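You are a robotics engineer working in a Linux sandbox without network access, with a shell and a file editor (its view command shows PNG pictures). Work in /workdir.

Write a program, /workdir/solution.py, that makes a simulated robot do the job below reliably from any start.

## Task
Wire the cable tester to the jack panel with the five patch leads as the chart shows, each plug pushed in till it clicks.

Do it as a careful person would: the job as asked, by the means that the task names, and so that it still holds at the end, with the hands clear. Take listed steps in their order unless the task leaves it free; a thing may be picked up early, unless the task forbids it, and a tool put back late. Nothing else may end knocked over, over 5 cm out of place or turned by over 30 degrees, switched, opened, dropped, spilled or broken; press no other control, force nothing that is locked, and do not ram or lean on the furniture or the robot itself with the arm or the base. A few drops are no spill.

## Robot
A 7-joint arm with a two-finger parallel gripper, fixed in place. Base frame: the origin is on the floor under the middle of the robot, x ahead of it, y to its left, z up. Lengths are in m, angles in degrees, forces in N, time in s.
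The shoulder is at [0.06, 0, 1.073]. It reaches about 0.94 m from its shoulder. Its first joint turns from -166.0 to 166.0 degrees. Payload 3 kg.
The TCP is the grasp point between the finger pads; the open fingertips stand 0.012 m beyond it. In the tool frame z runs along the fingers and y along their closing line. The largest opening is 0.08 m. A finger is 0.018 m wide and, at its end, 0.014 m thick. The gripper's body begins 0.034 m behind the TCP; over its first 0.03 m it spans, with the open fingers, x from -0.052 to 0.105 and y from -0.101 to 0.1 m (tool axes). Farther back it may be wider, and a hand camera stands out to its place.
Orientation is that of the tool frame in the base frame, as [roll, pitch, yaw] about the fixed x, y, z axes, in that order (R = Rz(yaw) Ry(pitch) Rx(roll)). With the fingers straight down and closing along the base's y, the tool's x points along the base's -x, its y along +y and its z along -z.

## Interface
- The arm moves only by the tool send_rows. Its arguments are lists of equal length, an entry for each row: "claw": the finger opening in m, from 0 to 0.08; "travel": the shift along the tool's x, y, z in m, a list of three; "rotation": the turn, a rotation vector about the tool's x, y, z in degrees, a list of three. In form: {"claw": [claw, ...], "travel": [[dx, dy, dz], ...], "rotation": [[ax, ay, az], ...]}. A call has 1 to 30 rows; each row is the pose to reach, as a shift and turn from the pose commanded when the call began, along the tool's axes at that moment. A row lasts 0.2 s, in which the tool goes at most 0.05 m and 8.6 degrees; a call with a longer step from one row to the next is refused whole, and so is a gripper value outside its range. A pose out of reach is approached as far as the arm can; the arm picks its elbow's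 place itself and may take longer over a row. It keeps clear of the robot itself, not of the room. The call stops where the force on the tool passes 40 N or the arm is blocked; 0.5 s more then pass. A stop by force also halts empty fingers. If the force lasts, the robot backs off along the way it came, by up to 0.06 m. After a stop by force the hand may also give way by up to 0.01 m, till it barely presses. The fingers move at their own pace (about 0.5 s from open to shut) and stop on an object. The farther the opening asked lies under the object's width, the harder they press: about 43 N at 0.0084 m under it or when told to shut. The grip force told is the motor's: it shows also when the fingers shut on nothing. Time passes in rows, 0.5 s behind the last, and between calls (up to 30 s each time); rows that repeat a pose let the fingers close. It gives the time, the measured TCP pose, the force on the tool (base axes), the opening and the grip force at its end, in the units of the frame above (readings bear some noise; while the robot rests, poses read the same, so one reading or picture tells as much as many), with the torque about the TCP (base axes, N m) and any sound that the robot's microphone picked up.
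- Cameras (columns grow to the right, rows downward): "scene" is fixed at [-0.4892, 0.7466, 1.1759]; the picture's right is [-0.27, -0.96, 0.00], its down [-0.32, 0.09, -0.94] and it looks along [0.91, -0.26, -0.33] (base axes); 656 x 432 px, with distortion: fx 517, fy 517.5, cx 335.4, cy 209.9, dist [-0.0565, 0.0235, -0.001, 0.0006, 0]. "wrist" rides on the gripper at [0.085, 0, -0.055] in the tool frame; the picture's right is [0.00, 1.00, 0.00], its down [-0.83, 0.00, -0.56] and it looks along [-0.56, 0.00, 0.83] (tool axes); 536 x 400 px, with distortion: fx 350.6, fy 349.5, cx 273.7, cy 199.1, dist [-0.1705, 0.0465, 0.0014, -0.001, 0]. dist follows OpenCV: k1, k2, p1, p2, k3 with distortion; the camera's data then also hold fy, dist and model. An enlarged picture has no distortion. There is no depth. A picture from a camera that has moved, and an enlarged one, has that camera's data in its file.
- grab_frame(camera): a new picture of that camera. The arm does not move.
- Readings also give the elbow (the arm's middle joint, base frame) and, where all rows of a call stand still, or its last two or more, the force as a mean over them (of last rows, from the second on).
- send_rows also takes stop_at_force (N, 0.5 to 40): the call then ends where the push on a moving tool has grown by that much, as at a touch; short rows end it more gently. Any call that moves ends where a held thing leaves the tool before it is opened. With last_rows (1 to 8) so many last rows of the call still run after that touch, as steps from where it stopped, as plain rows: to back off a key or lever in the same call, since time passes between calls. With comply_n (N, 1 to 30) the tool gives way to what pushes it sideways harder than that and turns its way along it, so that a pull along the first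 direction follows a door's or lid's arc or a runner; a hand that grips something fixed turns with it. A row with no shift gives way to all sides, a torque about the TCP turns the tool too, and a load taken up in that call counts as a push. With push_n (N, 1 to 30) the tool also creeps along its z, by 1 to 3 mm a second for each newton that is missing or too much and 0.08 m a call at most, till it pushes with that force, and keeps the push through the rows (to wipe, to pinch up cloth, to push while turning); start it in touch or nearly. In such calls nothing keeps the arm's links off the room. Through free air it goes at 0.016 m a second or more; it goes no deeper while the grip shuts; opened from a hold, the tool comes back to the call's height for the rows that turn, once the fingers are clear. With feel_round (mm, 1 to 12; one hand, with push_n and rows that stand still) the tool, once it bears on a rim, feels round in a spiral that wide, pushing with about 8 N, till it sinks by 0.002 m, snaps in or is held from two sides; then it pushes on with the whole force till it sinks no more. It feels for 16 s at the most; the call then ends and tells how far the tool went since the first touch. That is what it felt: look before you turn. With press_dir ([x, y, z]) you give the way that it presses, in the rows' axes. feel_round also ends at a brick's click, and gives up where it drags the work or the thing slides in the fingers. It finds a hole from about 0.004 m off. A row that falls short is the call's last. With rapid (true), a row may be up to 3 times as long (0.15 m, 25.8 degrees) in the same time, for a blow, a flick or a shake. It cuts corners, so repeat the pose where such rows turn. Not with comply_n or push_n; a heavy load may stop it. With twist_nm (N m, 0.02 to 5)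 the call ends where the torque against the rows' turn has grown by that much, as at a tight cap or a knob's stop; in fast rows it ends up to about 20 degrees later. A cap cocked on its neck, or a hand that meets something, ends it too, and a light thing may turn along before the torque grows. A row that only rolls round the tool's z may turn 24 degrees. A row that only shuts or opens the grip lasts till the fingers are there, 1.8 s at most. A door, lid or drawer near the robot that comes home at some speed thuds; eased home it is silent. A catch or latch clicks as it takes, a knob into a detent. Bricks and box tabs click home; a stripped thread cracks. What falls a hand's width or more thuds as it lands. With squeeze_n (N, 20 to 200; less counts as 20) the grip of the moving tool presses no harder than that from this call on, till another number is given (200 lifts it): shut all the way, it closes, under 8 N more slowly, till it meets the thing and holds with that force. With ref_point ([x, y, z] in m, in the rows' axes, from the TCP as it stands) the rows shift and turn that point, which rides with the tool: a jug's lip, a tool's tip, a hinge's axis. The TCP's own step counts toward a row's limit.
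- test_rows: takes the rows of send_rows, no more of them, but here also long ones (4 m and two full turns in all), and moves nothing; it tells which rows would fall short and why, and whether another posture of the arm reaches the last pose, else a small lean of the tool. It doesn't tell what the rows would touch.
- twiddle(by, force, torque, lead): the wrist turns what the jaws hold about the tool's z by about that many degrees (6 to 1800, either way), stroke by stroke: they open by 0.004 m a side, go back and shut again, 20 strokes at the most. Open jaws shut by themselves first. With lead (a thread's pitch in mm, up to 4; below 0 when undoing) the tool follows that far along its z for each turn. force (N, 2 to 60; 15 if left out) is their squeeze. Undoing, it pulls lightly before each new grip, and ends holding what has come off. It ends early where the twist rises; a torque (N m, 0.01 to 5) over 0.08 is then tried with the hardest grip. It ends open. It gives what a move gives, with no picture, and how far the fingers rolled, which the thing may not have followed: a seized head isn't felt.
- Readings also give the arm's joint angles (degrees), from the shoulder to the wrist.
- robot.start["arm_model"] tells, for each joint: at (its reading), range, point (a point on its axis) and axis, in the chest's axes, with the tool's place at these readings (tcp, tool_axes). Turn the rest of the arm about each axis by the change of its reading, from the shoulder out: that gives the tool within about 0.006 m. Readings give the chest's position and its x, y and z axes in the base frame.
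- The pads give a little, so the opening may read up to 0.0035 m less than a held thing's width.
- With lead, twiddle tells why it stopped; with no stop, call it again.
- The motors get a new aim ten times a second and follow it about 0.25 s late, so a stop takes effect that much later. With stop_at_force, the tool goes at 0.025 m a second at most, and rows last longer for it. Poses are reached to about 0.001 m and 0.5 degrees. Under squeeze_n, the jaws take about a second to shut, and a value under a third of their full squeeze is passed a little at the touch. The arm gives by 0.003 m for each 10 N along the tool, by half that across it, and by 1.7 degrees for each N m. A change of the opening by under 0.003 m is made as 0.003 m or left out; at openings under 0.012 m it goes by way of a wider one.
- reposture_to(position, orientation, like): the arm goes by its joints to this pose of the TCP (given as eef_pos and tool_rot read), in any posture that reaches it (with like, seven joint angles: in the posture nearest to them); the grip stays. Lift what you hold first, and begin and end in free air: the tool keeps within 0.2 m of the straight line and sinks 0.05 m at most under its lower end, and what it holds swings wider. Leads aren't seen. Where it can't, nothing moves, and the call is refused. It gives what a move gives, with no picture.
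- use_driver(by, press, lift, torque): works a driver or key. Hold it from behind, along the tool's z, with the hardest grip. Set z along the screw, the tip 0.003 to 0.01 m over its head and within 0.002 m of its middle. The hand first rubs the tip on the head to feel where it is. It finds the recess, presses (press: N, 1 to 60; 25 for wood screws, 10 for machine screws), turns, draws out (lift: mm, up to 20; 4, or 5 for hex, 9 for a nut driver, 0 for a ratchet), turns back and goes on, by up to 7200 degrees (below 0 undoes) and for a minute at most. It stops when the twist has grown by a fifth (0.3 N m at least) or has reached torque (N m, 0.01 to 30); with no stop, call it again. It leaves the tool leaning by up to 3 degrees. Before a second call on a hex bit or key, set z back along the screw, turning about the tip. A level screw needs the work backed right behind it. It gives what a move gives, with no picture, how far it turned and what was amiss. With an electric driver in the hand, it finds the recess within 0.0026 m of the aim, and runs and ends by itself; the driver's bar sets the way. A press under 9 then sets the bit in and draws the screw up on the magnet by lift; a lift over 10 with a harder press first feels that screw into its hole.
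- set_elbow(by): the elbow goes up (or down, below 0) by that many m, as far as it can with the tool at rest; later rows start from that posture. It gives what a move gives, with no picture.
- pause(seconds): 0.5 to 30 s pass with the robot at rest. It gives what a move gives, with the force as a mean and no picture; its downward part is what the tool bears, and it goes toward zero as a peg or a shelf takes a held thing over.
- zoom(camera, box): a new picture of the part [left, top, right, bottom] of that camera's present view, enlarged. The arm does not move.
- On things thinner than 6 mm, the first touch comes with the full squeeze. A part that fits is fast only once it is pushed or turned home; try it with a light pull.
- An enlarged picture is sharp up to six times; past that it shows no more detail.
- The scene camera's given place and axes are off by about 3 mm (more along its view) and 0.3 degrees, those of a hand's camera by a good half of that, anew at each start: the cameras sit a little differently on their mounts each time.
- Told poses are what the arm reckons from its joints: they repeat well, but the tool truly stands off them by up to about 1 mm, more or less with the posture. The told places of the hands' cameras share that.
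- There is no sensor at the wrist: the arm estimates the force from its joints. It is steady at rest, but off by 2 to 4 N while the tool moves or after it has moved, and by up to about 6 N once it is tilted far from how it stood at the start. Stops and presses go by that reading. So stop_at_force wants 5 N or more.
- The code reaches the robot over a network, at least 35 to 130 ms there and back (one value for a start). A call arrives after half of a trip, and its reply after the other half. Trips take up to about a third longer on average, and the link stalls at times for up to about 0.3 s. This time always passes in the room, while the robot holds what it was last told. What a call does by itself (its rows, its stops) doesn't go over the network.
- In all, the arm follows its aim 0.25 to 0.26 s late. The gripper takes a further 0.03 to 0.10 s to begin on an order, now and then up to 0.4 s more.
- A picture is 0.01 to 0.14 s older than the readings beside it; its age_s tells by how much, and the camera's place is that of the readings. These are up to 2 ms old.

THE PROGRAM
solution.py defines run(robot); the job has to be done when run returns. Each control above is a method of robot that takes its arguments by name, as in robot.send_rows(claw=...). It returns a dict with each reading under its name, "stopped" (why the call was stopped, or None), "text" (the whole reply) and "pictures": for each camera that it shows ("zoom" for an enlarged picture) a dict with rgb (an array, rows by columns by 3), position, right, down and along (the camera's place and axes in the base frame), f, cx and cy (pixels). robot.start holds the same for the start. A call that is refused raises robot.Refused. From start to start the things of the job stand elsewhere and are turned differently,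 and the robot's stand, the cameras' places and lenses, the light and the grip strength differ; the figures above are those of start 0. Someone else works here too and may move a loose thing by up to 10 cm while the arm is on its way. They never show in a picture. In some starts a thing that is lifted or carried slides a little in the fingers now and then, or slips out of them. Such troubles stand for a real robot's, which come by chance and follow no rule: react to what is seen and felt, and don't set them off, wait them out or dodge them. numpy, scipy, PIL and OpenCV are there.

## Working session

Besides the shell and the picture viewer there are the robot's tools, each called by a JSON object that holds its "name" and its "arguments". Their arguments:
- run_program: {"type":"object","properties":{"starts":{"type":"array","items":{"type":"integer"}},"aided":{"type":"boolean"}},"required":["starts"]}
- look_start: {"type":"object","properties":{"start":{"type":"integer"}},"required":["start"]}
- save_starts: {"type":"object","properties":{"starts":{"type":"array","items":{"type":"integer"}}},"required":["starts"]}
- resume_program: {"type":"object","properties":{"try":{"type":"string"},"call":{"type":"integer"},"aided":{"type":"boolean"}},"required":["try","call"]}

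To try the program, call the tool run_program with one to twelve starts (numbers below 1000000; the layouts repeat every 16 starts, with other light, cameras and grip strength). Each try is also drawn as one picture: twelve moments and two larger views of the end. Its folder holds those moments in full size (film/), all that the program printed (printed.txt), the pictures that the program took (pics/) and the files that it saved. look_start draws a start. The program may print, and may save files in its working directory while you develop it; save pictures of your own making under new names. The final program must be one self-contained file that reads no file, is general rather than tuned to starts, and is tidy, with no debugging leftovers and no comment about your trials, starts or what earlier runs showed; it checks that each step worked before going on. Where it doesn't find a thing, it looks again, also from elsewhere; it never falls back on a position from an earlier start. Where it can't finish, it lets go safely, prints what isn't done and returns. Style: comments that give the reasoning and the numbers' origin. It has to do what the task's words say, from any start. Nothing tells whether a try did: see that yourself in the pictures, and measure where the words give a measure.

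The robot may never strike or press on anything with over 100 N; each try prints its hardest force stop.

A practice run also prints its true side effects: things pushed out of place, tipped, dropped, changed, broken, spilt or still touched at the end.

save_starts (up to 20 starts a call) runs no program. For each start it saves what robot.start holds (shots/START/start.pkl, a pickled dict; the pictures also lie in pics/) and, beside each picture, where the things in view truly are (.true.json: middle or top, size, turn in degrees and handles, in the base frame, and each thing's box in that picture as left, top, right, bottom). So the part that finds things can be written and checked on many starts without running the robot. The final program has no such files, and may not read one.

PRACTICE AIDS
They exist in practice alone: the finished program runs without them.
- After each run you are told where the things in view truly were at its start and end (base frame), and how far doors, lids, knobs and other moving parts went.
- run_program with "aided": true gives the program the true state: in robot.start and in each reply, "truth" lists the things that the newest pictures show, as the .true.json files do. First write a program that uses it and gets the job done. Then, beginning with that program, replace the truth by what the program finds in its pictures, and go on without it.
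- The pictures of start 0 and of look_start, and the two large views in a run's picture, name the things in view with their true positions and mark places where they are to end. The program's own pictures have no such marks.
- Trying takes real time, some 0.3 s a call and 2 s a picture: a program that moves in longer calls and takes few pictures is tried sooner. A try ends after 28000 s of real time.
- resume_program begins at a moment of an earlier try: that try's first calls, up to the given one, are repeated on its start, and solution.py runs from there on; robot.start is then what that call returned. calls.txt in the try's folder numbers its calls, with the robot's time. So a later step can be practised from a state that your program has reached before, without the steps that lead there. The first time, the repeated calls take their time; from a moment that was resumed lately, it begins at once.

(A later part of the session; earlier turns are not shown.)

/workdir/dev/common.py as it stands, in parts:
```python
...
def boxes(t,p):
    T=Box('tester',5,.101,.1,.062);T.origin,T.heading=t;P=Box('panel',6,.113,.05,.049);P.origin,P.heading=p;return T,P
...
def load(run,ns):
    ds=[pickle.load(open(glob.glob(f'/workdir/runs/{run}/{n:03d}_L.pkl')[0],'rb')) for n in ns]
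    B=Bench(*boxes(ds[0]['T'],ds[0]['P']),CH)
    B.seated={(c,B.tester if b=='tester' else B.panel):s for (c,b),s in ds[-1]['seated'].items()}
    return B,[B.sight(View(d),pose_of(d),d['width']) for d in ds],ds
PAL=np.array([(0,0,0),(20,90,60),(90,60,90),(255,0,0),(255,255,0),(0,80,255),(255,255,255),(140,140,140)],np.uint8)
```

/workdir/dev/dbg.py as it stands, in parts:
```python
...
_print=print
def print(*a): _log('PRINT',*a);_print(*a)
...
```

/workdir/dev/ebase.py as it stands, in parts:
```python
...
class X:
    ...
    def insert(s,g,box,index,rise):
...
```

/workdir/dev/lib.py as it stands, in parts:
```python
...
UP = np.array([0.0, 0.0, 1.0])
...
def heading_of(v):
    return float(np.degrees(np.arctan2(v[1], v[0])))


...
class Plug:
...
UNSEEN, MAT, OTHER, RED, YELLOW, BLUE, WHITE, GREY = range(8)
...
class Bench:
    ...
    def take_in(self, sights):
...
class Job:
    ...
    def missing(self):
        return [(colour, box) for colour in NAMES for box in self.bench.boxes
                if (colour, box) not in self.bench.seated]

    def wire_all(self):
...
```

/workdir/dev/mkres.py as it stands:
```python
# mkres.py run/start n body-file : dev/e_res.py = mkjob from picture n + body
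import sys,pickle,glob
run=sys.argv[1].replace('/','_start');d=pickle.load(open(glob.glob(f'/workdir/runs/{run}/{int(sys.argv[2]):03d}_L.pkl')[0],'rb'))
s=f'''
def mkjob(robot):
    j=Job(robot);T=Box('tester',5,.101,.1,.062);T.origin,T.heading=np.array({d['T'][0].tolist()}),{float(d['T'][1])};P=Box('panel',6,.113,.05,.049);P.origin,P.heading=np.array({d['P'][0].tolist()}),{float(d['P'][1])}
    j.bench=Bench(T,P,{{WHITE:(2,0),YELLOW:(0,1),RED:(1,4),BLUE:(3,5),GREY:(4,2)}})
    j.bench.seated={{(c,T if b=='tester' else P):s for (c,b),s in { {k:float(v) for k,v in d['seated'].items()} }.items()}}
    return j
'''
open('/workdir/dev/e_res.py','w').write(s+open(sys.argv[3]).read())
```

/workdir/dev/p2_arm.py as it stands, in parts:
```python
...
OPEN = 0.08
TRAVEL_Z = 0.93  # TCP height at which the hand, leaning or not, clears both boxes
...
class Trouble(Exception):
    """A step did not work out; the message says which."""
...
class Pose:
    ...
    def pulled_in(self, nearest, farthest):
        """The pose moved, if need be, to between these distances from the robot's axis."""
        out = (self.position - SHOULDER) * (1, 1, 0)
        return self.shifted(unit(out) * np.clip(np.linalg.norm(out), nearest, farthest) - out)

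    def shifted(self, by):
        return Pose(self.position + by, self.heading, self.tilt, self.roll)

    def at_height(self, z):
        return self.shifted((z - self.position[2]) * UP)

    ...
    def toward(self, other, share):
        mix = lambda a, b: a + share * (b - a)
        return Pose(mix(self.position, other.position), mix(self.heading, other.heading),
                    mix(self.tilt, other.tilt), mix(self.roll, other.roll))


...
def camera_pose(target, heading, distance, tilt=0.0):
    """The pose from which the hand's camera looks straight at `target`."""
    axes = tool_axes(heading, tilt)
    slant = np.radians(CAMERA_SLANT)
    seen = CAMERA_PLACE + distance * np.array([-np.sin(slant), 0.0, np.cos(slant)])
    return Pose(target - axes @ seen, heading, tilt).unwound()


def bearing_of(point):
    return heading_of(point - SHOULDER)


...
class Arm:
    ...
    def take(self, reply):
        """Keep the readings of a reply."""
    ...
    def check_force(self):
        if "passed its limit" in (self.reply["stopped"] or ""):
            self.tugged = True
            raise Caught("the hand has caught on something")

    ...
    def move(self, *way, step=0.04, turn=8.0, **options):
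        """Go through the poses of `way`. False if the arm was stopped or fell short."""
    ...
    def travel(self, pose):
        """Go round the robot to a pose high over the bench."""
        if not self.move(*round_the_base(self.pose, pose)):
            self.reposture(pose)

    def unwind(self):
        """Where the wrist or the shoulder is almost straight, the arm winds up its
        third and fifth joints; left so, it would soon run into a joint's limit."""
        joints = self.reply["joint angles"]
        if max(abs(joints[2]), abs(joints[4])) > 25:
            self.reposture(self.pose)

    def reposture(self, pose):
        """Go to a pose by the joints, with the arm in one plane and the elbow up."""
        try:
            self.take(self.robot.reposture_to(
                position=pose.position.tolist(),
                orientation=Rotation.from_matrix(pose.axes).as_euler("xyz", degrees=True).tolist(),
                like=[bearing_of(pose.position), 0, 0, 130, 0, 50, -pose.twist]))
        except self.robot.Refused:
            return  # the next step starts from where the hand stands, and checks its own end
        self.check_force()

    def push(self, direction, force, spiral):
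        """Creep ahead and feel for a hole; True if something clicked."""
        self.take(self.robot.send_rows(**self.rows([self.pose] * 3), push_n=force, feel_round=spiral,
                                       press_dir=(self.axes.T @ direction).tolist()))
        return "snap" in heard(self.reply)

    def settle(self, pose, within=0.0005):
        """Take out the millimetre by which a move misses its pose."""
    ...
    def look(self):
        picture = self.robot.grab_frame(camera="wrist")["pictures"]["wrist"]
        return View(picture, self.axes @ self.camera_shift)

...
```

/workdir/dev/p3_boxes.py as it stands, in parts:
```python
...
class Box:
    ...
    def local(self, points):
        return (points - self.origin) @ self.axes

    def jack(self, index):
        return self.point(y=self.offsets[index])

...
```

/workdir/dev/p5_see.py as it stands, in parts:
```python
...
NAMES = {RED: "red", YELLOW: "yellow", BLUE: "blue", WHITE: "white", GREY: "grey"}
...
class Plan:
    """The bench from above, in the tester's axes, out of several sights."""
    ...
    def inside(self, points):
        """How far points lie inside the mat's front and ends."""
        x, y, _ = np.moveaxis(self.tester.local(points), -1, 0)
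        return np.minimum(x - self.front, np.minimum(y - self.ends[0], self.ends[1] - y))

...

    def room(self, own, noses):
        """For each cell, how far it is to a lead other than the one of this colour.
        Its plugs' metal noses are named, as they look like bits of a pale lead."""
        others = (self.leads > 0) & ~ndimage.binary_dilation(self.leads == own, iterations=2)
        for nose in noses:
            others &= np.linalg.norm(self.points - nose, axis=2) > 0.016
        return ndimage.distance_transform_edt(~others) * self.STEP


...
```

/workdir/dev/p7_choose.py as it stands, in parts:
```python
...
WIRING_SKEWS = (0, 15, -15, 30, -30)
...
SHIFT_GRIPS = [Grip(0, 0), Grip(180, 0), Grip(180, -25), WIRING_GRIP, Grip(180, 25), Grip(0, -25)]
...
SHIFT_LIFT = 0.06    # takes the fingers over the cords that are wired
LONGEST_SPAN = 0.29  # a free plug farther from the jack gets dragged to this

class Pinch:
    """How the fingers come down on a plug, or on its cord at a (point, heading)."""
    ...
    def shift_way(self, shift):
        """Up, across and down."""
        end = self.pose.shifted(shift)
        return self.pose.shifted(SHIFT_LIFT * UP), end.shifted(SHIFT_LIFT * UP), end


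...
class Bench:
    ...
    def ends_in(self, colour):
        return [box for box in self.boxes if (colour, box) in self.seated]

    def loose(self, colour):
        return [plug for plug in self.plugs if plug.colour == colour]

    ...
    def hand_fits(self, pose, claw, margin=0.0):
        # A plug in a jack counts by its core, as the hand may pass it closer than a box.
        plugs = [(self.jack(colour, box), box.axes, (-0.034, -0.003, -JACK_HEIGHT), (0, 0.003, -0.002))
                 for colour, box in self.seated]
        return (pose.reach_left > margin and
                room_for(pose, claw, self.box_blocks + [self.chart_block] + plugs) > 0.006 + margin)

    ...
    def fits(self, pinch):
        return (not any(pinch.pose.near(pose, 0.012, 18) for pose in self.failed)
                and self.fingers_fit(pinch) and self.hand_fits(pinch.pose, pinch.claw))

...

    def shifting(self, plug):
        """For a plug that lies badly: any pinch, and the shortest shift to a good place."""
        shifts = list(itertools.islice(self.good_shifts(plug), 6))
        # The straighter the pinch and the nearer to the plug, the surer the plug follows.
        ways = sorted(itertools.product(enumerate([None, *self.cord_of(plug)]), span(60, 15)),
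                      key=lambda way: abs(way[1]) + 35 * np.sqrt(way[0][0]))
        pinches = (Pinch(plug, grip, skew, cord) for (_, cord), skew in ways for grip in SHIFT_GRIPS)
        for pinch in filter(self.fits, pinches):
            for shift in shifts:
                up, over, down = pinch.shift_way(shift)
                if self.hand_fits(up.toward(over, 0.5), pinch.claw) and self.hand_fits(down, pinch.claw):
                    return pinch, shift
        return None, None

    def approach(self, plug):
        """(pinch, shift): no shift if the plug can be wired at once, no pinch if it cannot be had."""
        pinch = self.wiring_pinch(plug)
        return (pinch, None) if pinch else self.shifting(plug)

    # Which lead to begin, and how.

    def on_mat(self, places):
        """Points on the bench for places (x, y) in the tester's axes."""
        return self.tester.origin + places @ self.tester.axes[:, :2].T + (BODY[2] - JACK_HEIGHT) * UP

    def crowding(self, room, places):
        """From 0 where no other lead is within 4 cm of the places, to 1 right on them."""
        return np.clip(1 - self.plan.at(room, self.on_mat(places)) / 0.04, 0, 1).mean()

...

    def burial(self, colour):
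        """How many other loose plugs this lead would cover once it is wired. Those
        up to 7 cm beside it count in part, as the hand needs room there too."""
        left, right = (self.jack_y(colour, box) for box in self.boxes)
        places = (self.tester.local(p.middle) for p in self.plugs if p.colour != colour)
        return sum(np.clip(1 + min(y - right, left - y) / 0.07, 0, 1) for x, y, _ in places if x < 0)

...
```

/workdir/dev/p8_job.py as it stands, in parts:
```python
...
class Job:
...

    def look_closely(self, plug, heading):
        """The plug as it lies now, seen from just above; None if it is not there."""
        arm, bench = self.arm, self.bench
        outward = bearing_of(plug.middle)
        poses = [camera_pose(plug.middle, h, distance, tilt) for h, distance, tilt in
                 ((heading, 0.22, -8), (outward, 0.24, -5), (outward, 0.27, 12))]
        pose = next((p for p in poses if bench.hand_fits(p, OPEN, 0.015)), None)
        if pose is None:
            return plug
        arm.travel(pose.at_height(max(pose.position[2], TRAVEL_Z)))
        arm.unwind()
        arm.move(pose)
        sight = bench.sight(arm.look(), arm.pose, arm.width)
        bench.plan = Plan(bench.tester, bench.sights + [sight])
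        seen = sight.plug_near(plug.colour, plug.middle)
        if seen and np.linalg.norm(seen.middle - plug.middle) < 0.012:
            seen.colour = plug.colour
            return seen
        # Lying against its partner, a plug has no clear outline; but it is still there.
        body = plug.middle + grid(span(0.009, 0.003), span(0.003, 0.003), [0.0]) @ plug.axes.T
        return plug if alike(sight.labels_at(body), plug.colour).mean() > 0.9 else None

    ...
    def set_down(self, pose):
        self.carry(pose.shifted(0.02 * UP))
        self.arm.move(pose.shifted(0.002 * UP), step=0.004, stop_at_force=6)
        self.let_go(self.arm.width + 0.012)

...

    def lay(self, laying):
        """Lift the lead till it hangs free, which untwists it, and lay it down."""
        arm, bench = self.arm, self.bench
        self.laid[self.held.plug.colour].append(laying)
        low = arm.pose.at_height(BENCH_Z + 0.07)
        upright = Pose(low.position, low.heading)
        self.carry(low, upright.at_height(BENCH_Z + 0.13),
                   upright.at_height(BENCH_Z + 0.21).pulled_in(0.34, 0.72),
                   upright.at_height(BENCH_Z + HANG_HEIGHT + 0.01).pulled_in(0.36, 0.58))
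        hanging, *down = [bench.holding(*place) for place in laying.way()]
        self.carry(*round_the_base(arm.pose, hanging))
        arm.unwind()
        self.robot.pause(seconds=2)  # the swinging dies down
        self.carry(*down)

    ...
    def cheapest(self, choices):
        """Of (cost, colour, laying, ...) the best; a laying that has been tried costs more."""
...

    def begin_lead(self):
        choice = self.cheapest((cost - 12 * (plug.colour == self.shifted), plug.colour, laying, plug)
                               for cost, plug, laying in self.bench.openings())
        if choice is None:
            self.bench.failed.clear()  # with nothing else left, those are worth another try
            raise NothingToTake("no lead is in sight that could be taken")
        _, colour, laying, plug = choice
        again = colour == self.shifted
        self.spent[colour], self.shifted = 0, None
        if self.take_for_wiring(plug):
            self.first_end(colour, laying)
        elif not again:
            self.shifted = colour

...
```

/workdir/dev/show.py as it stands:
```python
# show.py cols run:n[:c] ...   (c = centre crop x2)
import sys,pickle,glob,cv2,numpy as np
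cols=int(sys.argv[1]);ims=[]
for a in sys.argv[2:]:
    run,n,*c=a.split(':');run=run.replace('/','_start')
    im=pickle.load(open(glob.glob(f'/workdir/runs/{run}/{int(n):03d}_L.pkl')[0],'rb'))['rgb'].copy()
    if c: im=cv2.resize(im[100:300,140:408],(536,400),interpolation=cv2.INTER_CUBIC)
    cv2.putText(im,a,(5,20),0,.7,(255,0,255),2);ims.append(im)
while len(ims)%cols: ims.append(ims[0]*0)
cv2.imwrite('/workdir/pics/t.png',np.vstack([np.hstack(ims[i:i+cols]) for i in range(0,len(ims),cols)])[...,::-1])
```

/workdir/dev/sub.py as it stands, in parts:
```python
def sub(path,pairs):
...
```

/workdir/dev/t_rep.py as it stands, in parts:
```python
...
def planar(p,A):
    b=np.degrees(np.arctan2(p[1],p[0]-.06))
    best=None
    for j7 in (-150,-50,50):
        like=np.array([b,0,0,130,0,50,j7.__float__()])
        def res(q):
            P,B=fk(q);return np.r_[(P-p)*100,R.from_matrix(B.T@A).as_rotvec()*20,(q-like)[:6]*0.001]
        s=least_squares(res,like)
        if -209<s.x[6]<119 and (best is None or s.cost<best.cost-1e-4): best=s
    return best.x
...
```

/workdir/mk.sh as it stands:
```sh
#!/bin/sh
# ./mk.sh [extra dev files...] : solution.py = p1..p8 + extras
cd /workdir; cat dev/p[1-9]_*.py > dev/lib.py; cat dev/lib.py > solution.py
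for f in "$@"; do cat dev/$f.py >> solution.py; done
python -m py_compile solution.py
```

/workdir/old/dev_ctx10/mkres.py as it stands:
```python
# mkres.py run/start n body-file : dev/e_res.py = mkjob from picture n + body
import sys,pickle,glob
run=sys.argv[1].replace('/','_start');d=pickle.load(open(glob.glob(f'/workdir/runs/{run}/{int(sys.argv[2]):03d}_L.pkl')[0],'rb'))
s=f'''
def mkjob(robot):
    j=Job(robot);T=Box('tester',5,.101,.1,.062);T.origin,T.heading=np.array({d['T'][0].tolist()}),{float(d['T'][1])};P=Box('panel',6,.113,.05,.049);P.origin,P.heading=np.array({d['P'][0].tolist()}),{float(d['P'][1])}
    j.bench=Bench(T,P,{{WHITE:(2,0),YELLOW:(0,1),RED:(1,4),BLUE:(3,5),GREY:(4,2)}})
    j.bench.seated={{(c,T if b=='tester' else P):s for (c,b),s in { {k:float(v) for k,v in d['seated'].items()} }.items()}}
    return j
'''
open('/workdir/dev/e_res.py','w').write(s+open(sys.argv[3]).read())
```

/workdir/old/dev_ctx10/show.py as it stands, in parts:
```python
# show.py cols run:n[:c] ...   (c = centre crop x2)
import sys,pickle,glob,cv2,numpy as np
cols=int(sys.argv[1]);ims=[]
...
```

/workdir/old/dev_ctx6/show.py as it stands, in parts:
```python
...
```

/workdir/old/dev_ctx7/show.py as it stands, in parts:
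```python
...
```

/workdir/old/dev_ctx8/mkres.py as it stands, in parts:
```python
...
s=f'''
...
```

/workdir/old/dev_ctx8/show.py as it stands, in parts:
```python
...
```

```bash
cd /workdir && sed -i 's/if -209<s.x\[6\]<119 and (best is None or s.cost<best.cost-1e-4)/if best is None or (-209<s.x[6]<119 and (s.cost<best.cost-1e-4 or not -209<best.x[6]<119))/' dev/t_rep.py && python dev/t_rep.py 2>&1 | cut -c1-170
```

```text
REF 051_start80/ 226 [-38 -37  93 141  19  46  90] [0.38 0.33 0.93] -> [  50    1    3  140  -31   50 -233] [0.    0.108]
REF 051_start80/ 235 [-38 -37  92 142  18  46  90] [0.38 0.32 0.93] -> [  49    1    3  141  -32   51 -233] [0.    0.103]
REF 051_start80/ 468 [-47 -51  80  70  54 110  64] [0.17 0.62 1.25] -> [80 14  0 74  0 93 91] [0.    0.298]
ok  [-37 -25 116 104  23  71 -16] [0.09 0.6  1.04] [ 86  13   1 105   0  67   0] [0.    0.167]
REF 051_start82/ 37 [-102   71  132  110  -52  118  -29] [ 0.45 -0.17  1.25] -> [-23 -23  -1 116   1  87 -79] [0.246 0.272]
REF 051_start83/ 34 [-82  36 142 118 -21  93  75] [0.35 0.28 1.25] -> [ 44 -26   0 119   0  88  54] [0.206 0.21 ]
REF 051_start85/ 36 [-84  32 147 118 -16  90  77] [0.32 0.32 1.25] -> [ 51 -25   0 119   1  87  61] [0.2   0.204]
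REF 051_start86/ 57 [-87  34 147 118 -18  91  74] [0.34 0.3  1.25] -> [ 47 -27   0 119   0  88  57] [0.21  0.214]
REF 051_start86/ 325 [-19  46 124 108 -37 100 -61] [0.17 0.45 1.25] -> [ 76 -17   0 111   0  86 -93] [0.197 0.206]
REF 051_start87/ 64 [ 164   30 -107  153   57   31  -40] [0.35 0.34 0.95] -> [ 50 -11   0 158  -1  17   1] [0.122 0.135]
REF 051_start89/ 250 [ 106   26 -145  113   15   89  -96] [ 0.45 -0.21  1.25] -> [-29 -20   0 113   0  87 -83] [0.171 0.175]
REF 056_start108 441 [-78  35 143 117 -20  92  79] [0.32 0.32 1.25] -> [ 50 -26   0 118   0  88  59] [0.206 0.211]
REF 056_start108 622 [-82  37 141 117 -23  93  74] [0.37 0.27 1.25] -> [ 42 -26   0 118  -1  87  52] [0.21  0.215]
REF 056_start109 89 [ 139   34 -134  113   24   92   12] [0.47 0.17 1.25] -> [ 22 -21   0 114   0  86  34] [0.186 0.191]
REF 056_start111 135 [-29 -44  45 116  30  98  21] [0.37 0.27 1.25] -> [ 40 -26   0 118   1  88  50] [0.    0.047]
REF 056_start111 148 [-32 -49  48 119  34  96  15] [0.37 0.27 1.23] -> [ 41 -26   0 122  -1  84  48] [0.    0.059]
ok  [-39  42 124 143 -34  72  29] [0.14 0.39 1.05] [ 76 -22   2 145   0  62   0] [0.168 0.181]
ok  [ 69  22 -80 114  23  69 -16] [ 0.61 -0.04  1.04] [ -4   5  -1 115   0  65   0] [0.051 0.052]
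ok  [-78  22  80 115 -22  68  16] [ 0.61 -0.04  1.04] [ -7   5   3 116   0  64   0] [0.049 0.051]
REF 056_start92/ 251 [-80  37 142 118 -22  92  76] [0.35 0.29 1.25] -> [ 46 -27   0 119   0  87  55] [0.213 0.217]
REF 056_start93/ 145 [ 138   35 -134  113   24   93   11] [0.47 0.17 1.25] -> [ 22 -21   0 114   0  87  33] [0.189 0.194]
REF 056_start95/ 58 [-88  33 147 118 -17  90  74] [0.34 0.3  1.25] -> [ 47 -26   0 119   0  87  57] [0.206 0.21 ]
```

```bash
cd /workdir && cat dev/common.py && cat dev/p1_geom.py | sed -n 1,80p
```

```text
import sys,pickle,glob,time,os;sys.path.insert(0,'/workdir/dev')
from lib import *
np.set_printoptions(linewidth=200,suppress=True,precision=3)
RUNS=sorted(glob.glob('/workdir/runs/009*')+glob.glob('/workdir/runs/01[01]*'),key=lambda r:int(r.split('start')[1])%16)
CH={WHITE:(2,0),YELLOW:(0,1),RED:(1,4),BLUE:(3,5),GREY:(4,2)}
def pose_of(d):
    h,ro,dip=Rotation.from_matrix(d['axes']@np.diag([-1.,1,-1])).as_euler('ZXY',degrees=True);return Pose(d['tcp'],h,-dip,ro)
def boxes(t,p):
    T=Box('tester',5,.101,.1,.062);T.origin,T.heading=t;P=Box('panel',6,.113,.05,.049);P.origin,P.heading=p;return T,P
def first(L):
    r=RUNS[L];a,b=[pickle.load(open(r+f'/{n}.pkl','rb')) for n in ('L3','L4')]
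    B=Bench(*boxes((a['origin'],a['heading']),(b['origin'],b['heading'])),CH)
    ds=[pickle.load(open(r+f'/{o}.pkl','rb')) for o in ('O0','O1','O2')]
    B.sights=[B.sight(View(d),pose_of(d),0.08) for d in ds];return B
def load(run,ns):
    ds=[pickle.load(open(glob.glob(f'/workdir/runs/{run}/{n:03d}_L.pkl')[0],'rb')) for n in ns]
    B=Bench(*boxes(ds[0]['T'],ds[0]['P']),CH)
    B.seated={(c,B.tester if b=='tester' else B.panel):s for (c,b),s in ds[-1]['seated'].items()}
    return B,[B.sight(View(d),pose_of(d),d['width']) for d in ds],ds
PAL=np.array([(0,0,0),(20,90,60),(90,60,90),(255,0,0),(255,255,0),(0,80,255),(255,255,255),(140,140,140)],np.uint8)
import collections
import contextlib
import itertools
import re

import cv2
import numpy as np
from scipy import ndimage
from scipy.optimize import least_squares, linear_sum_assignment
from scipy.spatial.transform import Rotation

UP = np.array([0.0, 0.0, 1.0])
GRAIN = 12.0  # grey levels added before a ratio, so that dark noise is no edge


# ---------------------------------------------------------------- geometry

def unit(v):
    v = np.asarray(v, float)
    return v / np.linalg.norm(v, axis=-1, keepdims=True)


def wrap(angle):
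    """An angle in degrees, brought into -180..180."""
    return (angle + 180.0) % 360.0 - 180.0


def level(heading):
    """The horizontal unit vector with this heading."""
    return np.array([np.cos(np.radians(heading)), np.sin(np.radians(heading)), 0.0])


def heading_of(v):
    return float(np.degrees(np.arctan2(v[1], v[0])))


def turned(heading, pitch=0.0, roll=0.0):
    """Axes (x ahead, y left, z up) at a heading; a positive pitch raises x."""
    return Rotation.from_euler("ZYX", [heading, -pitch, roll], degrees=True).as_matrix()


def tool_axes(heading, tilt=0.0, roll=0.0):
    """The hand pointing down, its camera trailing behind `heading`.

    A positive tilt swings the fingertips forward, so the hand leans back.
    """
    return turned(heading, 0.0, roll) @ turned(0.0, tilt) @ np.diag([-1.0, 1.0, -1.0])


def grid(*ranges):
    """All combinations of the values in `ranges`, one to a row."""
    return np.stack(np.meshgrid(*ranges, indexing="ij"), -1).reshape(-1, len(ranges))


def span(half, step):
    """Values from -half to half, zero among them."""
    n = int(round(half / step))
    return np.arange(-n, n + 1) * step


def along(a, b, n):
    """n points spread evenly from a to b."""
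    return np.linspace(np.asarray(a, float), np.asarray(b, float), n)


class View:
    """A picture with its camera model; `shift` corrects the camera's place."""

    def __init__(self, picture, shift=(0.0, 0.0, 0.0)):
        self.rgb = np.ascontiguousarray(picture["rgb"])
        self.origin = np.asarray(picture["position"], float) + shift
        self.axes = np.array([picture["right"], picture["down"], picture["along"]], float)
        self.focal = np.array([picture["f"], picture.get("fy", picture["f"])], float)
        self.centre = np.array([picture["cx"], picture["cy"]], float)
        self.dist = np.asarray(picture.get("dist", np.zeros(5)), float)
        self.size = np.array(self.rgb.shape[1::-1])
        self.colour = cv2.GaussianBlur(self.rgb.astype(np.float32), (0, 0), 0.7)
        self.grey = self.colour.mean(2)
        # On a log scale an edge has the same contrast in light and in shade.
        self.bright = np.log(self.grey + GRAIN)
```

```bash
cd /workdir && ./mk.sh dbg && cat > dev/t_pl.py <<'E'
from common import *
ims=[]
for run,ns in (('056_start92',range(171,178)),('056_start92',range(107,114)),('056_start93',range(79,82)),('051_start85',range(7,10)),('056_start111',range(23,26))):
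    B,S,ds=load(run,ns);B.take_in(S)
    im=PAL[np.where(B.plan.leads>0,B.plan.leads,np.minimum(B.plan.labels,2))][30:190,60:680]
    ims.append(cv2.resize(im,None,fx=2,fy=2,interpolation=0))
cv2.imwrite('/workdir/pics/t.png',np.vstack(ims)[...,::-1])
E
cd dev && python t_pl.py
```

```text
(no output)
```

View /workdir/pics/t.png

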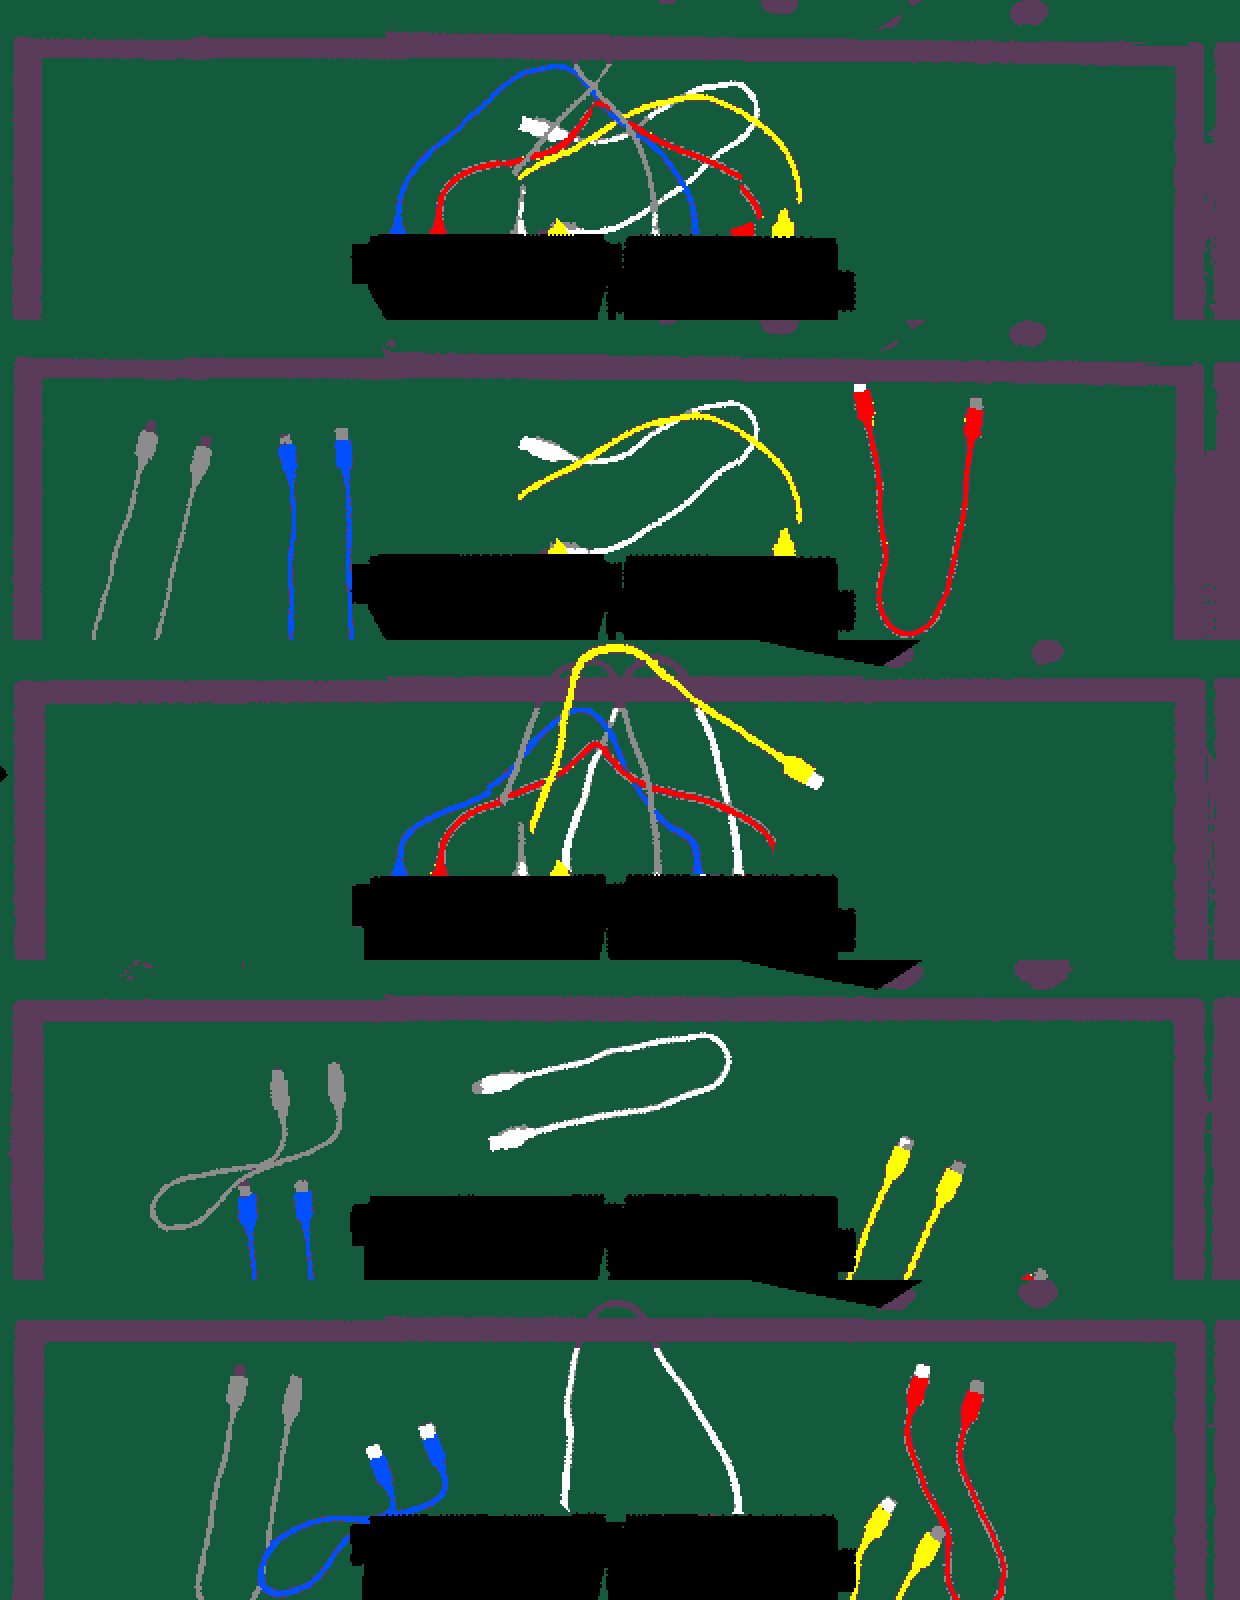

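```bash
cd /workdir && cat > /tmp/ed.py <<'E'
import sys;sys.path.insert(0,'/workdir/dev')
from sub import sub
sub('dev/p2_arm.py',[(('    def unwind(self):','    def push(self'),'''    def unwind(self):
        """Where the wrist or the shoulder is almost straight, the arm winds up its
        third and fifth joints; left so, it would soon run into a joint's limit."""
        joints, here = self.reply["joint angles"], self.pose
        if max(abs(joints[2]), abs(joints[4])) > 25 and not self.reposture(here):
            # Half a metre out the upper arm stands upright, and the joints can undo each
            # other on the spot. The rise takes a lead that hangs from the hand over the boxes.
            above = here.shifted(0.06 * UP)
            self.move(above, above.pulled_in(0.5, 0.56), step=0.02)
            self.reposture(self.pose)
            self.move(above, here, step=0.02)

    def reposture(self, pose):
        """Go to a pose by the joints, with the arm in one plane and the elbow up."""
        try:
            self.take(self.robot.reposture_to(
                position=pose.position.tolist(),
                orientation=Rotation.from_matrix(pose.axes).as_euler("xyz", degrees=True).tolist(),
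                like=[bearing_of(pose.position), 0, 0, 130, 0, 50, -pose.twist]))
        except self.robot.Refused:
            return False
        self.check_force()
        return True

''')])
sub('dev/p5_see.py',[('''    def room(self, own, noses):''','''    def stretches(self, colour):
        """(point, heading) wherever 24 mm of bare cord of this colour run nearly straight."""
        cells = self.points[self.leads == colour]
        for cell in cells[::4]:
            near = cells[np.linalg.norm(cells - cell, axis=1) < 0.012]
            # So long a piece of a 4 mm cord covers 24 cells.
            if len(near) > 18:
                spread, directions = np.linalg.eigh(np.cov(near[:, :2].T))
                if np.sqrt(spread[0]) < 0.002 and np.sqrt(spread[1]) > 0.006:
                    yield near.mean(0), heading_of(directions[:, 1])

    def room(self, own, noses):''')])
sub('dev/p7_choose.py',[('''    def shifting(self, plug):''','''    def can_shift(self, pinch, shift):
        up, over, down = pinch.shift_way(shift)
        return self.hand_fits(up.toward(over, 0.5), pinch.claw) and self.hand_fits(down, pinch.claw)

    def shifting(self, plug):'''),
('''        for pinch in filter(self.fits, pinches):
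            for shift in shifts:
                up, over, down = pinch.shift_way(shift)
                if self.hand_fits(up.toward(over, 0.5), pinch.claw) and self.hand_fits(down, pinch.claw):
                    return pinch, shift
        return None, None
''','''        return next(((pinch, shift) for pinch in filter(self.fits, pinches) for shift in shifts
                     if self.can_shift(pinch, shift)), (None, None))
'''),
('''    # Which lead to begin, and how.
''','''    def hauling(self, colour):
        """For a lead of which no plug can be had: (pinch, shift) to draw it along the
        boxes by its cord, toward the nearer end of the bench if there is room."""
        stretches = [(point, heading, self.tester.local(point)) for point, heading in self.plan.stretches(colour)]
        if not stretches:
            return None, None
        outward = 1 if np.mean([place[1] for _, _, place in stretches]) > np.mean(self.plan.ends) else -1
        for side in (outward, -outward):
            # Taken by the part that goes ahead, the rest of the lead trails behind it.
            for point, heading, (x, _, _) in sorted(stretches, key=lambda s: -side * s[2][1]):
                shift = self.tester.axes @ (np.clip(x, -0.13, -0.08) - x, side * HAUL, 0)
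                if self.plan.inside(point + shift) < 0.04 or np.linalg.norm(shift) > 2 * HAUL:
                    continue
                for skew, grip in itertools.product(WIRING_SKEWS, SHIFT_GRIPS):
                    pinch = Pinch(Plug(colour, point, heading), grip, skew, (point, heading))
                    if self.fits(pinch) and self.can_shift(pinch, shift):
                        return pinch, shift
        return None, None

    # Which lead to begin, and how.
'''),
('''LONGEST_SPAN = 0.29''','''HAUL = 0.1           # a buried lead is drawn so far before the next look at it
LONGEST_SPAN = 0.29'''),
])
sub('dev/p8_job.py',[(('    def look_closely(self','        seen = sight.plug_near'),'''    def look_down_at(self, point, heading):
        """A sight from just above a point, which also sharpens the plan; None if there is no room."""
        arm, bench = self.arm, self.bench
        outward = bearing_of(point)
        poses = [camera_pose(point, h, distance, tilt) for h, distance, tilt in
                 ((heading, 0.22, -8), (outward, 0.24, -5), (outward, 0.27, 12))]
        pose = next((p for p in poses if bench.hand_fits(p, OPEN, 0.015)), None)
        if pose is None:
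            return None
        arm.travel(pose.at_height(max(pose.position[2], TRAVEL_Z)))
        arm.unwind()
        arm.move(pose)
        sight = bench.sight(arm.look(), arm.pose, arm.width)
        bench.plan = Plan(bench.tester, bench.sights + [sight])
        return sight

    def look_closely(self, plug, heading):
        """The plug as it lies now; None if it is not there."""
        sight = self.look_down_at(plug.middle, heading)
        if sight is None:
            return plug
'''),
('''    def lay(self, laying):''','''    def haul(self, planned):
        """Draw a lead out by its cord; gently, as it may catch on the leads over it."""
        arm, colour = self.arm, planned.plug.colour
        self.look_down_at(planned.point, planned.pose.heading)
        pinch, shift = self.bench.hauling(colour)
        if pinch is None:
            self.bench.failed.append(planned.pose)
            raise Trouble(f"the {NAMES[colour]} cord cannot be gripped where it lies")
        self.take(pinch)
        up, over, down = pinch.shift_way(shift)
        if not arm.move(up, over, step=0.005, stop_at_force=10):
            self.bench.failed.append(pinch.pose)
        self.set_down(arm.pose.at_height(down.position[2]))

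    def lay(self, laying):'''),
(('    def begin_lead(self):','        if choice is None:\n            self.bench.failed.clear()'),'''    def begin_lead(self):
        bench = self.bench
        openings = [(cost - 12 * (plug.colour == self.shifted), plug.colour, laying, plug)
                    for cost, plug, laying in bench.openings()]
        # A lead that cannot be had is drawn out before further leads are wired over it.
        for colour in set(NAMES) - {opening[1] for opening in openings}:
            if not bench.ends_in(colour) and (not openings or any(map(bench.before_boxes, bench.loose(colour)))):
                pinch, _ = bench.hauling(colour)
                if pinch:
                    return self.haul(pinch)
        choice = self.cheapest(openings)
'''),
])
sub('dev/p7_choose.py',[('''    def burial(self, colour):''','''    def before_boxes(self, plug):
        x, y, _ = self.tester.local(plug.middle)
        return x < 0 and self.tester.local(self.panel.jack(-1))[1] < y < self.tester.offsets[0]

    def burial(self, colour):''')])
E
python /tmp/ed.py && ./mk.sh dbg && grep -n "def jack" -A4 dev/p3_boxes.py && cat > dev/t_haul.py <<'E'
from common import *
import re
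from multiprocessing import Pool
def one(a):
    run,n,k=a
    B,S,ds=load(run,range(n-k+1,n+1));B.take_in(S);out=[]
    for c in NAMES:
        if not B.ends_in(c) and not any(B.approach(p)[0] for p in B.loose(c)):
            early=any(map(B.before_boxes,B.loose(c)))
            t=time.time();p,s=B.hauling(c) if early or len(B.seated)==8 else (None,None)
            out.append(f"{run} #{n} {NAMES[c]} seen {len(B.loose(c))} early {early} "+(f"{np.round(B.tester.local(p.point)*1000)[:2]} shift {np.round(s@B.tester.axes*1000)[:2]} skew {p.skew} {time.time()-t:.1f}s" if p else '-'))
    return out
jobs=[]
for f in sorted(glob.glob('/workdir/runs/05[16]_start*/log.txt')):
    for m in re.finditer(r'#(\d+) c\d+\] survey (\d+) seated (.*?)\|',open(f).read()):
        if len(m[3].split())%2==0 and len(m[3].split())<10: jobs.append((f.split('/')[3],int(m[1]),int(m[2])))
print(len(jobs),os.cpu_count())
with Pool(os.cpu_count()) as P:
    for o in P.imap(one,jobs):
        for l in o: print(l)
E
cd dev && timeout 560 python t_haul.py
```

```text
38:    def jack(self, index):
39-        return self.point(y=self.offsets[index])
40-
41-    def blocks(self):
42-        """The case and the strip by which it is screwed down, as (origin, axes, low, high)."""
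154 2
```

```bash
cd /workdir/dev && cat > t_h1.py <<'E'
from common import *
for n in (177,113,121):
    t=time.time();B,S,ds=load('056_start92',range(n-6,n+1));t1=time.time();B.take_in(S);t2=time.time()
    print(n,[B.approach(p)[0] is not None for p in B.loose(WHITE)],[B.before_boxes(p) for p in B.loose(WHITE)]);t3=time.time()
    p,s=B.hauling(WHITE);print(p and (np.round(B.tester.local(p.point)*1000)[:2],np.round(s@B.tester.axes*1000),p.skew,p.grip.facing,p.grip.lean),len(list(B.plan.stretches(WHITE))),np.round(np.diff([t,t1,t2,t3,time.time()]),1),flush=True)
E
timeout 500 python t_h1.py
```

```text
177 [False] [np.True_]
(array([-105.,   13.]), array([  0., 100.,   0.]), 0, 180, -25) 88 [ 0.2 16.5  0.4  0.2]
113 [True] [np.True_]
(array([-106.,   14.]), array([  0., 100.,   0.]), 0, 180, -25) 120 [ 0.1 18.2  0.   0.2]
121 [True] [np.True_]
(array([-107.,   15.]), array([  0., 100.,   0.]), 0, 180, -25) 118 [ 0.1 18.3  0.1  0.2]
```

```bash
cd /workdir && sed -n 818,832p runs/056_start92/calls.txt; cat > dev/b_all.py <<'E'
def run(robot):
    j=mkjob(robot);j.wire_all();_print('missing',[(NAMES[c],b.name) for c,b in j.missing()])
E
python dev/mkres.py 056/92 177 dev/b_all.py && ./mk.sh dbg e_res
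```

```text
818 2345.4 s send_rows
819 2346.9 s send_rows
820 2352.4 s send_rows
821 2353.8 s send_rows
822 2358.7 s send_rows
823 2360.1 s send_rows
824 2361.5 s send_rows
825 2364.2 s send_rows
826 2367.4 s reposture_to
827 2367.6 s grab_frame
828 2370.3 s send_rows
829 2370.4 s grab_frame
830 2373.1 s send_rows
831 2374.9 s reposture_to
832 2375.0 s grab_frame
```

{"name": "resume_program", "arguments": {"try": "056_start92", "call": 827}}

```text
start 92: the program ran to its end; ended at 3187 s after 284 calls; force stops 2, the hardest at 41 N; side effects: none; picture: runs/058_start92/film.png
truly, at the start (base frame, m): red patch lead middle [0.264, 0.462, 0.743]; red patch plug middle [0.171, 0.367, 0.746], turned 124.0 degrees; red patch plug middle [0.14, 0.413, 0.746], turned 123.0 degrees; yellow patch lead middle [0.37, 0.394, 0.811]; yellow patch plug middle [0.341, 0.312, 0.747], turned 133.0 degrees; yellow patch plug middle [0.303, 0.353, 0.748], turned 133.0 degrees; white patch lead middle [0.396, 0.23, 0.743]; white patch plug middle [0.512, 0.156, 0.746], turned -154.0 degrees; white patch plug middle [0.462, 0.131, 0.746], turned -154.0 degrees; blue patch lead middle [0.724, 0.062, 0.743]; blue patch plug middle [0.657, -0.051, 0.746], turned 141.0 degrees; blue patch plug middle [0.614, -0.016, 0.746], turned 141.0 degrees; grey patch lead middle [0.848, -0.069, 0.743]; grey patch plug middle [0.748, -0.158, 0.746], turned 120.0 degrees; grey patch plug middle [0.721, -0.109, 0.746], turned 120.0 degrees; wiring chart middle [0.729, 0.515, 0.873], turned -48.0 degrees
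truly, at the end (base frame, m): red patch lead middle [0.446, 0.179, 0.765]; red patch plug middle [0.617, 0.114, 0.785], turned -46.0 degrees; red patch plug middle [0.382, 0.35, 0.785], turned -43.0 degrees; yellow patch lead middle [0.415, 0.266, 0.789]; yellow patch plug middle [0.541, 0.191, 0.785], turned -46.0 degrees; yellow patch plug middle [0.355, 0.376, 0.785], turned -47.0 degrees; white patch lead middle [0.396, 0.168, 0.764]; white patch plug middle [0.407, 0.325, 0.785], turned -45.0 degrees; white patch plug middle [0.516, 0.216, 0.785], turned -45.0 degrees; blue patch lead middle [0.465, 0.126, 0.76]; blue patch plug middle [0.433, 0.299, 0.785], turned -44.0 degrees; blue patch plug middle [0.643, 0.089, 0.785], turned -46.0 degrees; grey patch lead middle [0.426, 0.145, 0.761]; grey patch plug middle [0.559, 0.162, 0.786], turned -52.0 degrees; grey patch plug middle [0.458, 0.274, 0.785], turned -44.0 degrees
Trying again, as the yellow plug did not click into the tester.
missing []
```

```bash
cd /workdir && cut -c1-200 runs/058_start92/log.txt; ls runs/058_start92/*.pkl | tail -3
```

```text
[2432s #10 c21] survey 7 seated yT bT bP rT rP gT gP  | w[-115,-183]h-109
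[2432s #10 c21]  UNPLUG yellow tester
[2463s #10 c27] HEARD ['heard: pop']
[2465s #10 c27]  lay panel 1 0.28
[2485s #10 c35] STOPPED send_rows ['push_n', 'feel_round', 'press_dir'] stopped in row 3: it sank and bears again, or is held from two sides; the commanded pose is now the measured one [-3.5, -1.3, 1.
[2490s #10 c35]   push 30 4 True [23.7  0.9  1.7] [2,28,26,132,89,-4,-111] 
[2540s #17 c54] survey 7 seated bT bP rT rP gT gP yP  | y[-200,22]h-154 w[-114,-182]h-109
[2565s #18 c59]  close yellow sc 0.72 moved [ 2.4 -4.7]
[2565s #18 c59]  take yellow 0 25 skew 0  twist 197
[2579s #18 c68]   w 0.018 F 43.5 dz 0.2 [68,17,-16,157,-2,31,-191]
[2582s #18 c70]  take yellow 0 25 skew 0  twist 196 roll 20.0
[2592s #18 c79]   w 0.0119 F 42.5 dz 0.1 [68,16,-12,157,-33,35,-153]
[2595s #18 c81]  take yellow 0 25 skew 0  twist 198 roll -20.0
[2601s #18 c86] STOPPED send_rows ['stop_at_force'] stopped in row 9: the force on the tool changed by as much as was asked; the commanded pose now lies on the row's line, as far alo [-1.0, -1.4, -0.7
[2607s #18 c89]   w 0.0137 F 43.1 dz 0.3 [137,-65,-113,147,-62,71,-163]
[2641s #18 c95]   push 30 4 False [12.7 -0.6  0.2] [119,38,-52,141,120,19,-84] 
[2661s #18 c98]   push 30 7 False [12.9  4.2  5. ] [119,36,-51,141,118,16,-82] 
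[2681s #18 c101]   push 30 6 False [17.2  1.3 -8.1] [119,42,-52,139,127,19,-88] 
[2704s #18 c106]   push 30 6 False [12.2  1.6  5.8] [112,31,-45,141,101,12,-71] 
[2721s #18 c111]   push 30 6 False [18.7  1.3 -7.2] [123,45,-54,140,142,23,-100] it sank and bears again, or is held from two sides; 
[2744s #18 c116]   push 30 7 False [11.9 -1.5  6. ] [106,27,-42,144,76,12,-51] 
[2745s #18 c117] PRINT Trying again, as the yellow plug did not click into the tester.
[2746s #18 c118]  set down [-87, 60, -24]
[2756s #18 c125]   short [-113.   61.   64.] 24 [116,-7,-50,136,163,-33,-157]
[2805s #25 c141] survey 7 seated bT bP rT rP gT gP yP  | y[-95,70]h19 w[-115,-183]h-109
[2829s #26 c145]  close yellow sc 0.86 moved [1.7 1.7]
[2829s #26 c145]  take yellow 0 25 skew 0  twist 11
[2840s #26 c152]   w 0.014 F 43.1 dz -0.4 [95,27,-32,146,141,19,-135]
[2856s #26 c156]   push 30 4 True [24.8  2.   1.7] [88,29,-22,133,122,-1,-96] 
[2860s #26 c159]   short [-153.   11.   88.] 27 [38,9,26,124,164,-33,-156]
[2911s #33 c175] survey 7 seated bT bP rT rP gT gP yP yT  | w[-114,-183]h-109
[2933s #34 c178]  take white 0 0 skew 0 cord twist 4
[2942s #34 c184]   w 0.0029 F 43.3 dz 0.1 [36,20,3,158,-33,1,20]
[2950s #34 c186]  set down [-129, 129, -31]
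[3000s #41 c207] survey 7 seated bT bP rT rP gT gP yP yT  | w[-109,-30]h-84
[3023s #42 c210]  close white sc 0.88 moved [-2.   1.3]
[3023s #42 c210]  take white 0 25 skew 0 cord twist -67
[3033s #42 c217]   w 0.0029 F 42.9 dz 0.7 [-68,-35,128,160,-23,-7,108]
[3035s #42 c218]  set down [-142, 34, -28]
[3063s #47 c232] survey 5 seated bT bP rT rP gT gP yP yT  | w[-131,-31]h-84 w[-88,-50]h-94
[3082s #48 c235]  close white sc 0.87 moved [-2.6  0.8]
[3082s #48 c235]  take white 0 25 skew 0  twist -78
[3093s #48 c242]   w 0.0137 F 43.4 dz 0.0 [-74,-34,132,160,0,1,101]
[3093s #48 c242]  lay panel 1.0 0.28
[3117s #48 c250]   push 30 4 True [22.2  0.8  2.3] [8,28,26,132,102,-6,-119] 
[3130s #51 c259] survey 3 seated bT bP rT rP gT gP yP yT wP  | w[-130,82]h47
[3142s #52 c262]  close white sc 0.87 moved [-0.7  0.8]
[3142s #52 c262]  take white 0 25 skew 0  twist 37
[3152s #52 c269]   w 0.0133 F 42.8 dz 0.3 [108,27,-46,155,123,34,-143]
[3171s #52 c274]   push 30 4 True [22.4  1.5  2.1] [101,33,-45,139,115,16,-93] 
[3176s #52 c277]   short [-214.   55.   97.] 28 [162,29,-105,154,63,28,-46]
[3187s #55 c284] survey 3 seated bT bP rT rP gT gP yP yT wP wT  | 
runs/058_start92/053_L.pkl
runs/058_start92/054_L.pkl
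runs/058_start92/055_L.pkl
```

```bash
cd /workdir && python dev/show.py 3 058/92:2:c 058/92:4:c 058/92:12:c 058/92:20:c 058/92:28:c 058/92:54:c; grep -i -n "heard\|pop" runs/058_start92/calls.txt | head; ls runs/058_start92 | grep -v pkl; head -c 600 runs/058_start92/printed.txt
```

```text
calls.txt
film
film.png
joints.txt
log.txt
pics
printed.txt
solution.py
Trying again, as the yellow plug did not click into the tester.
missing []
```

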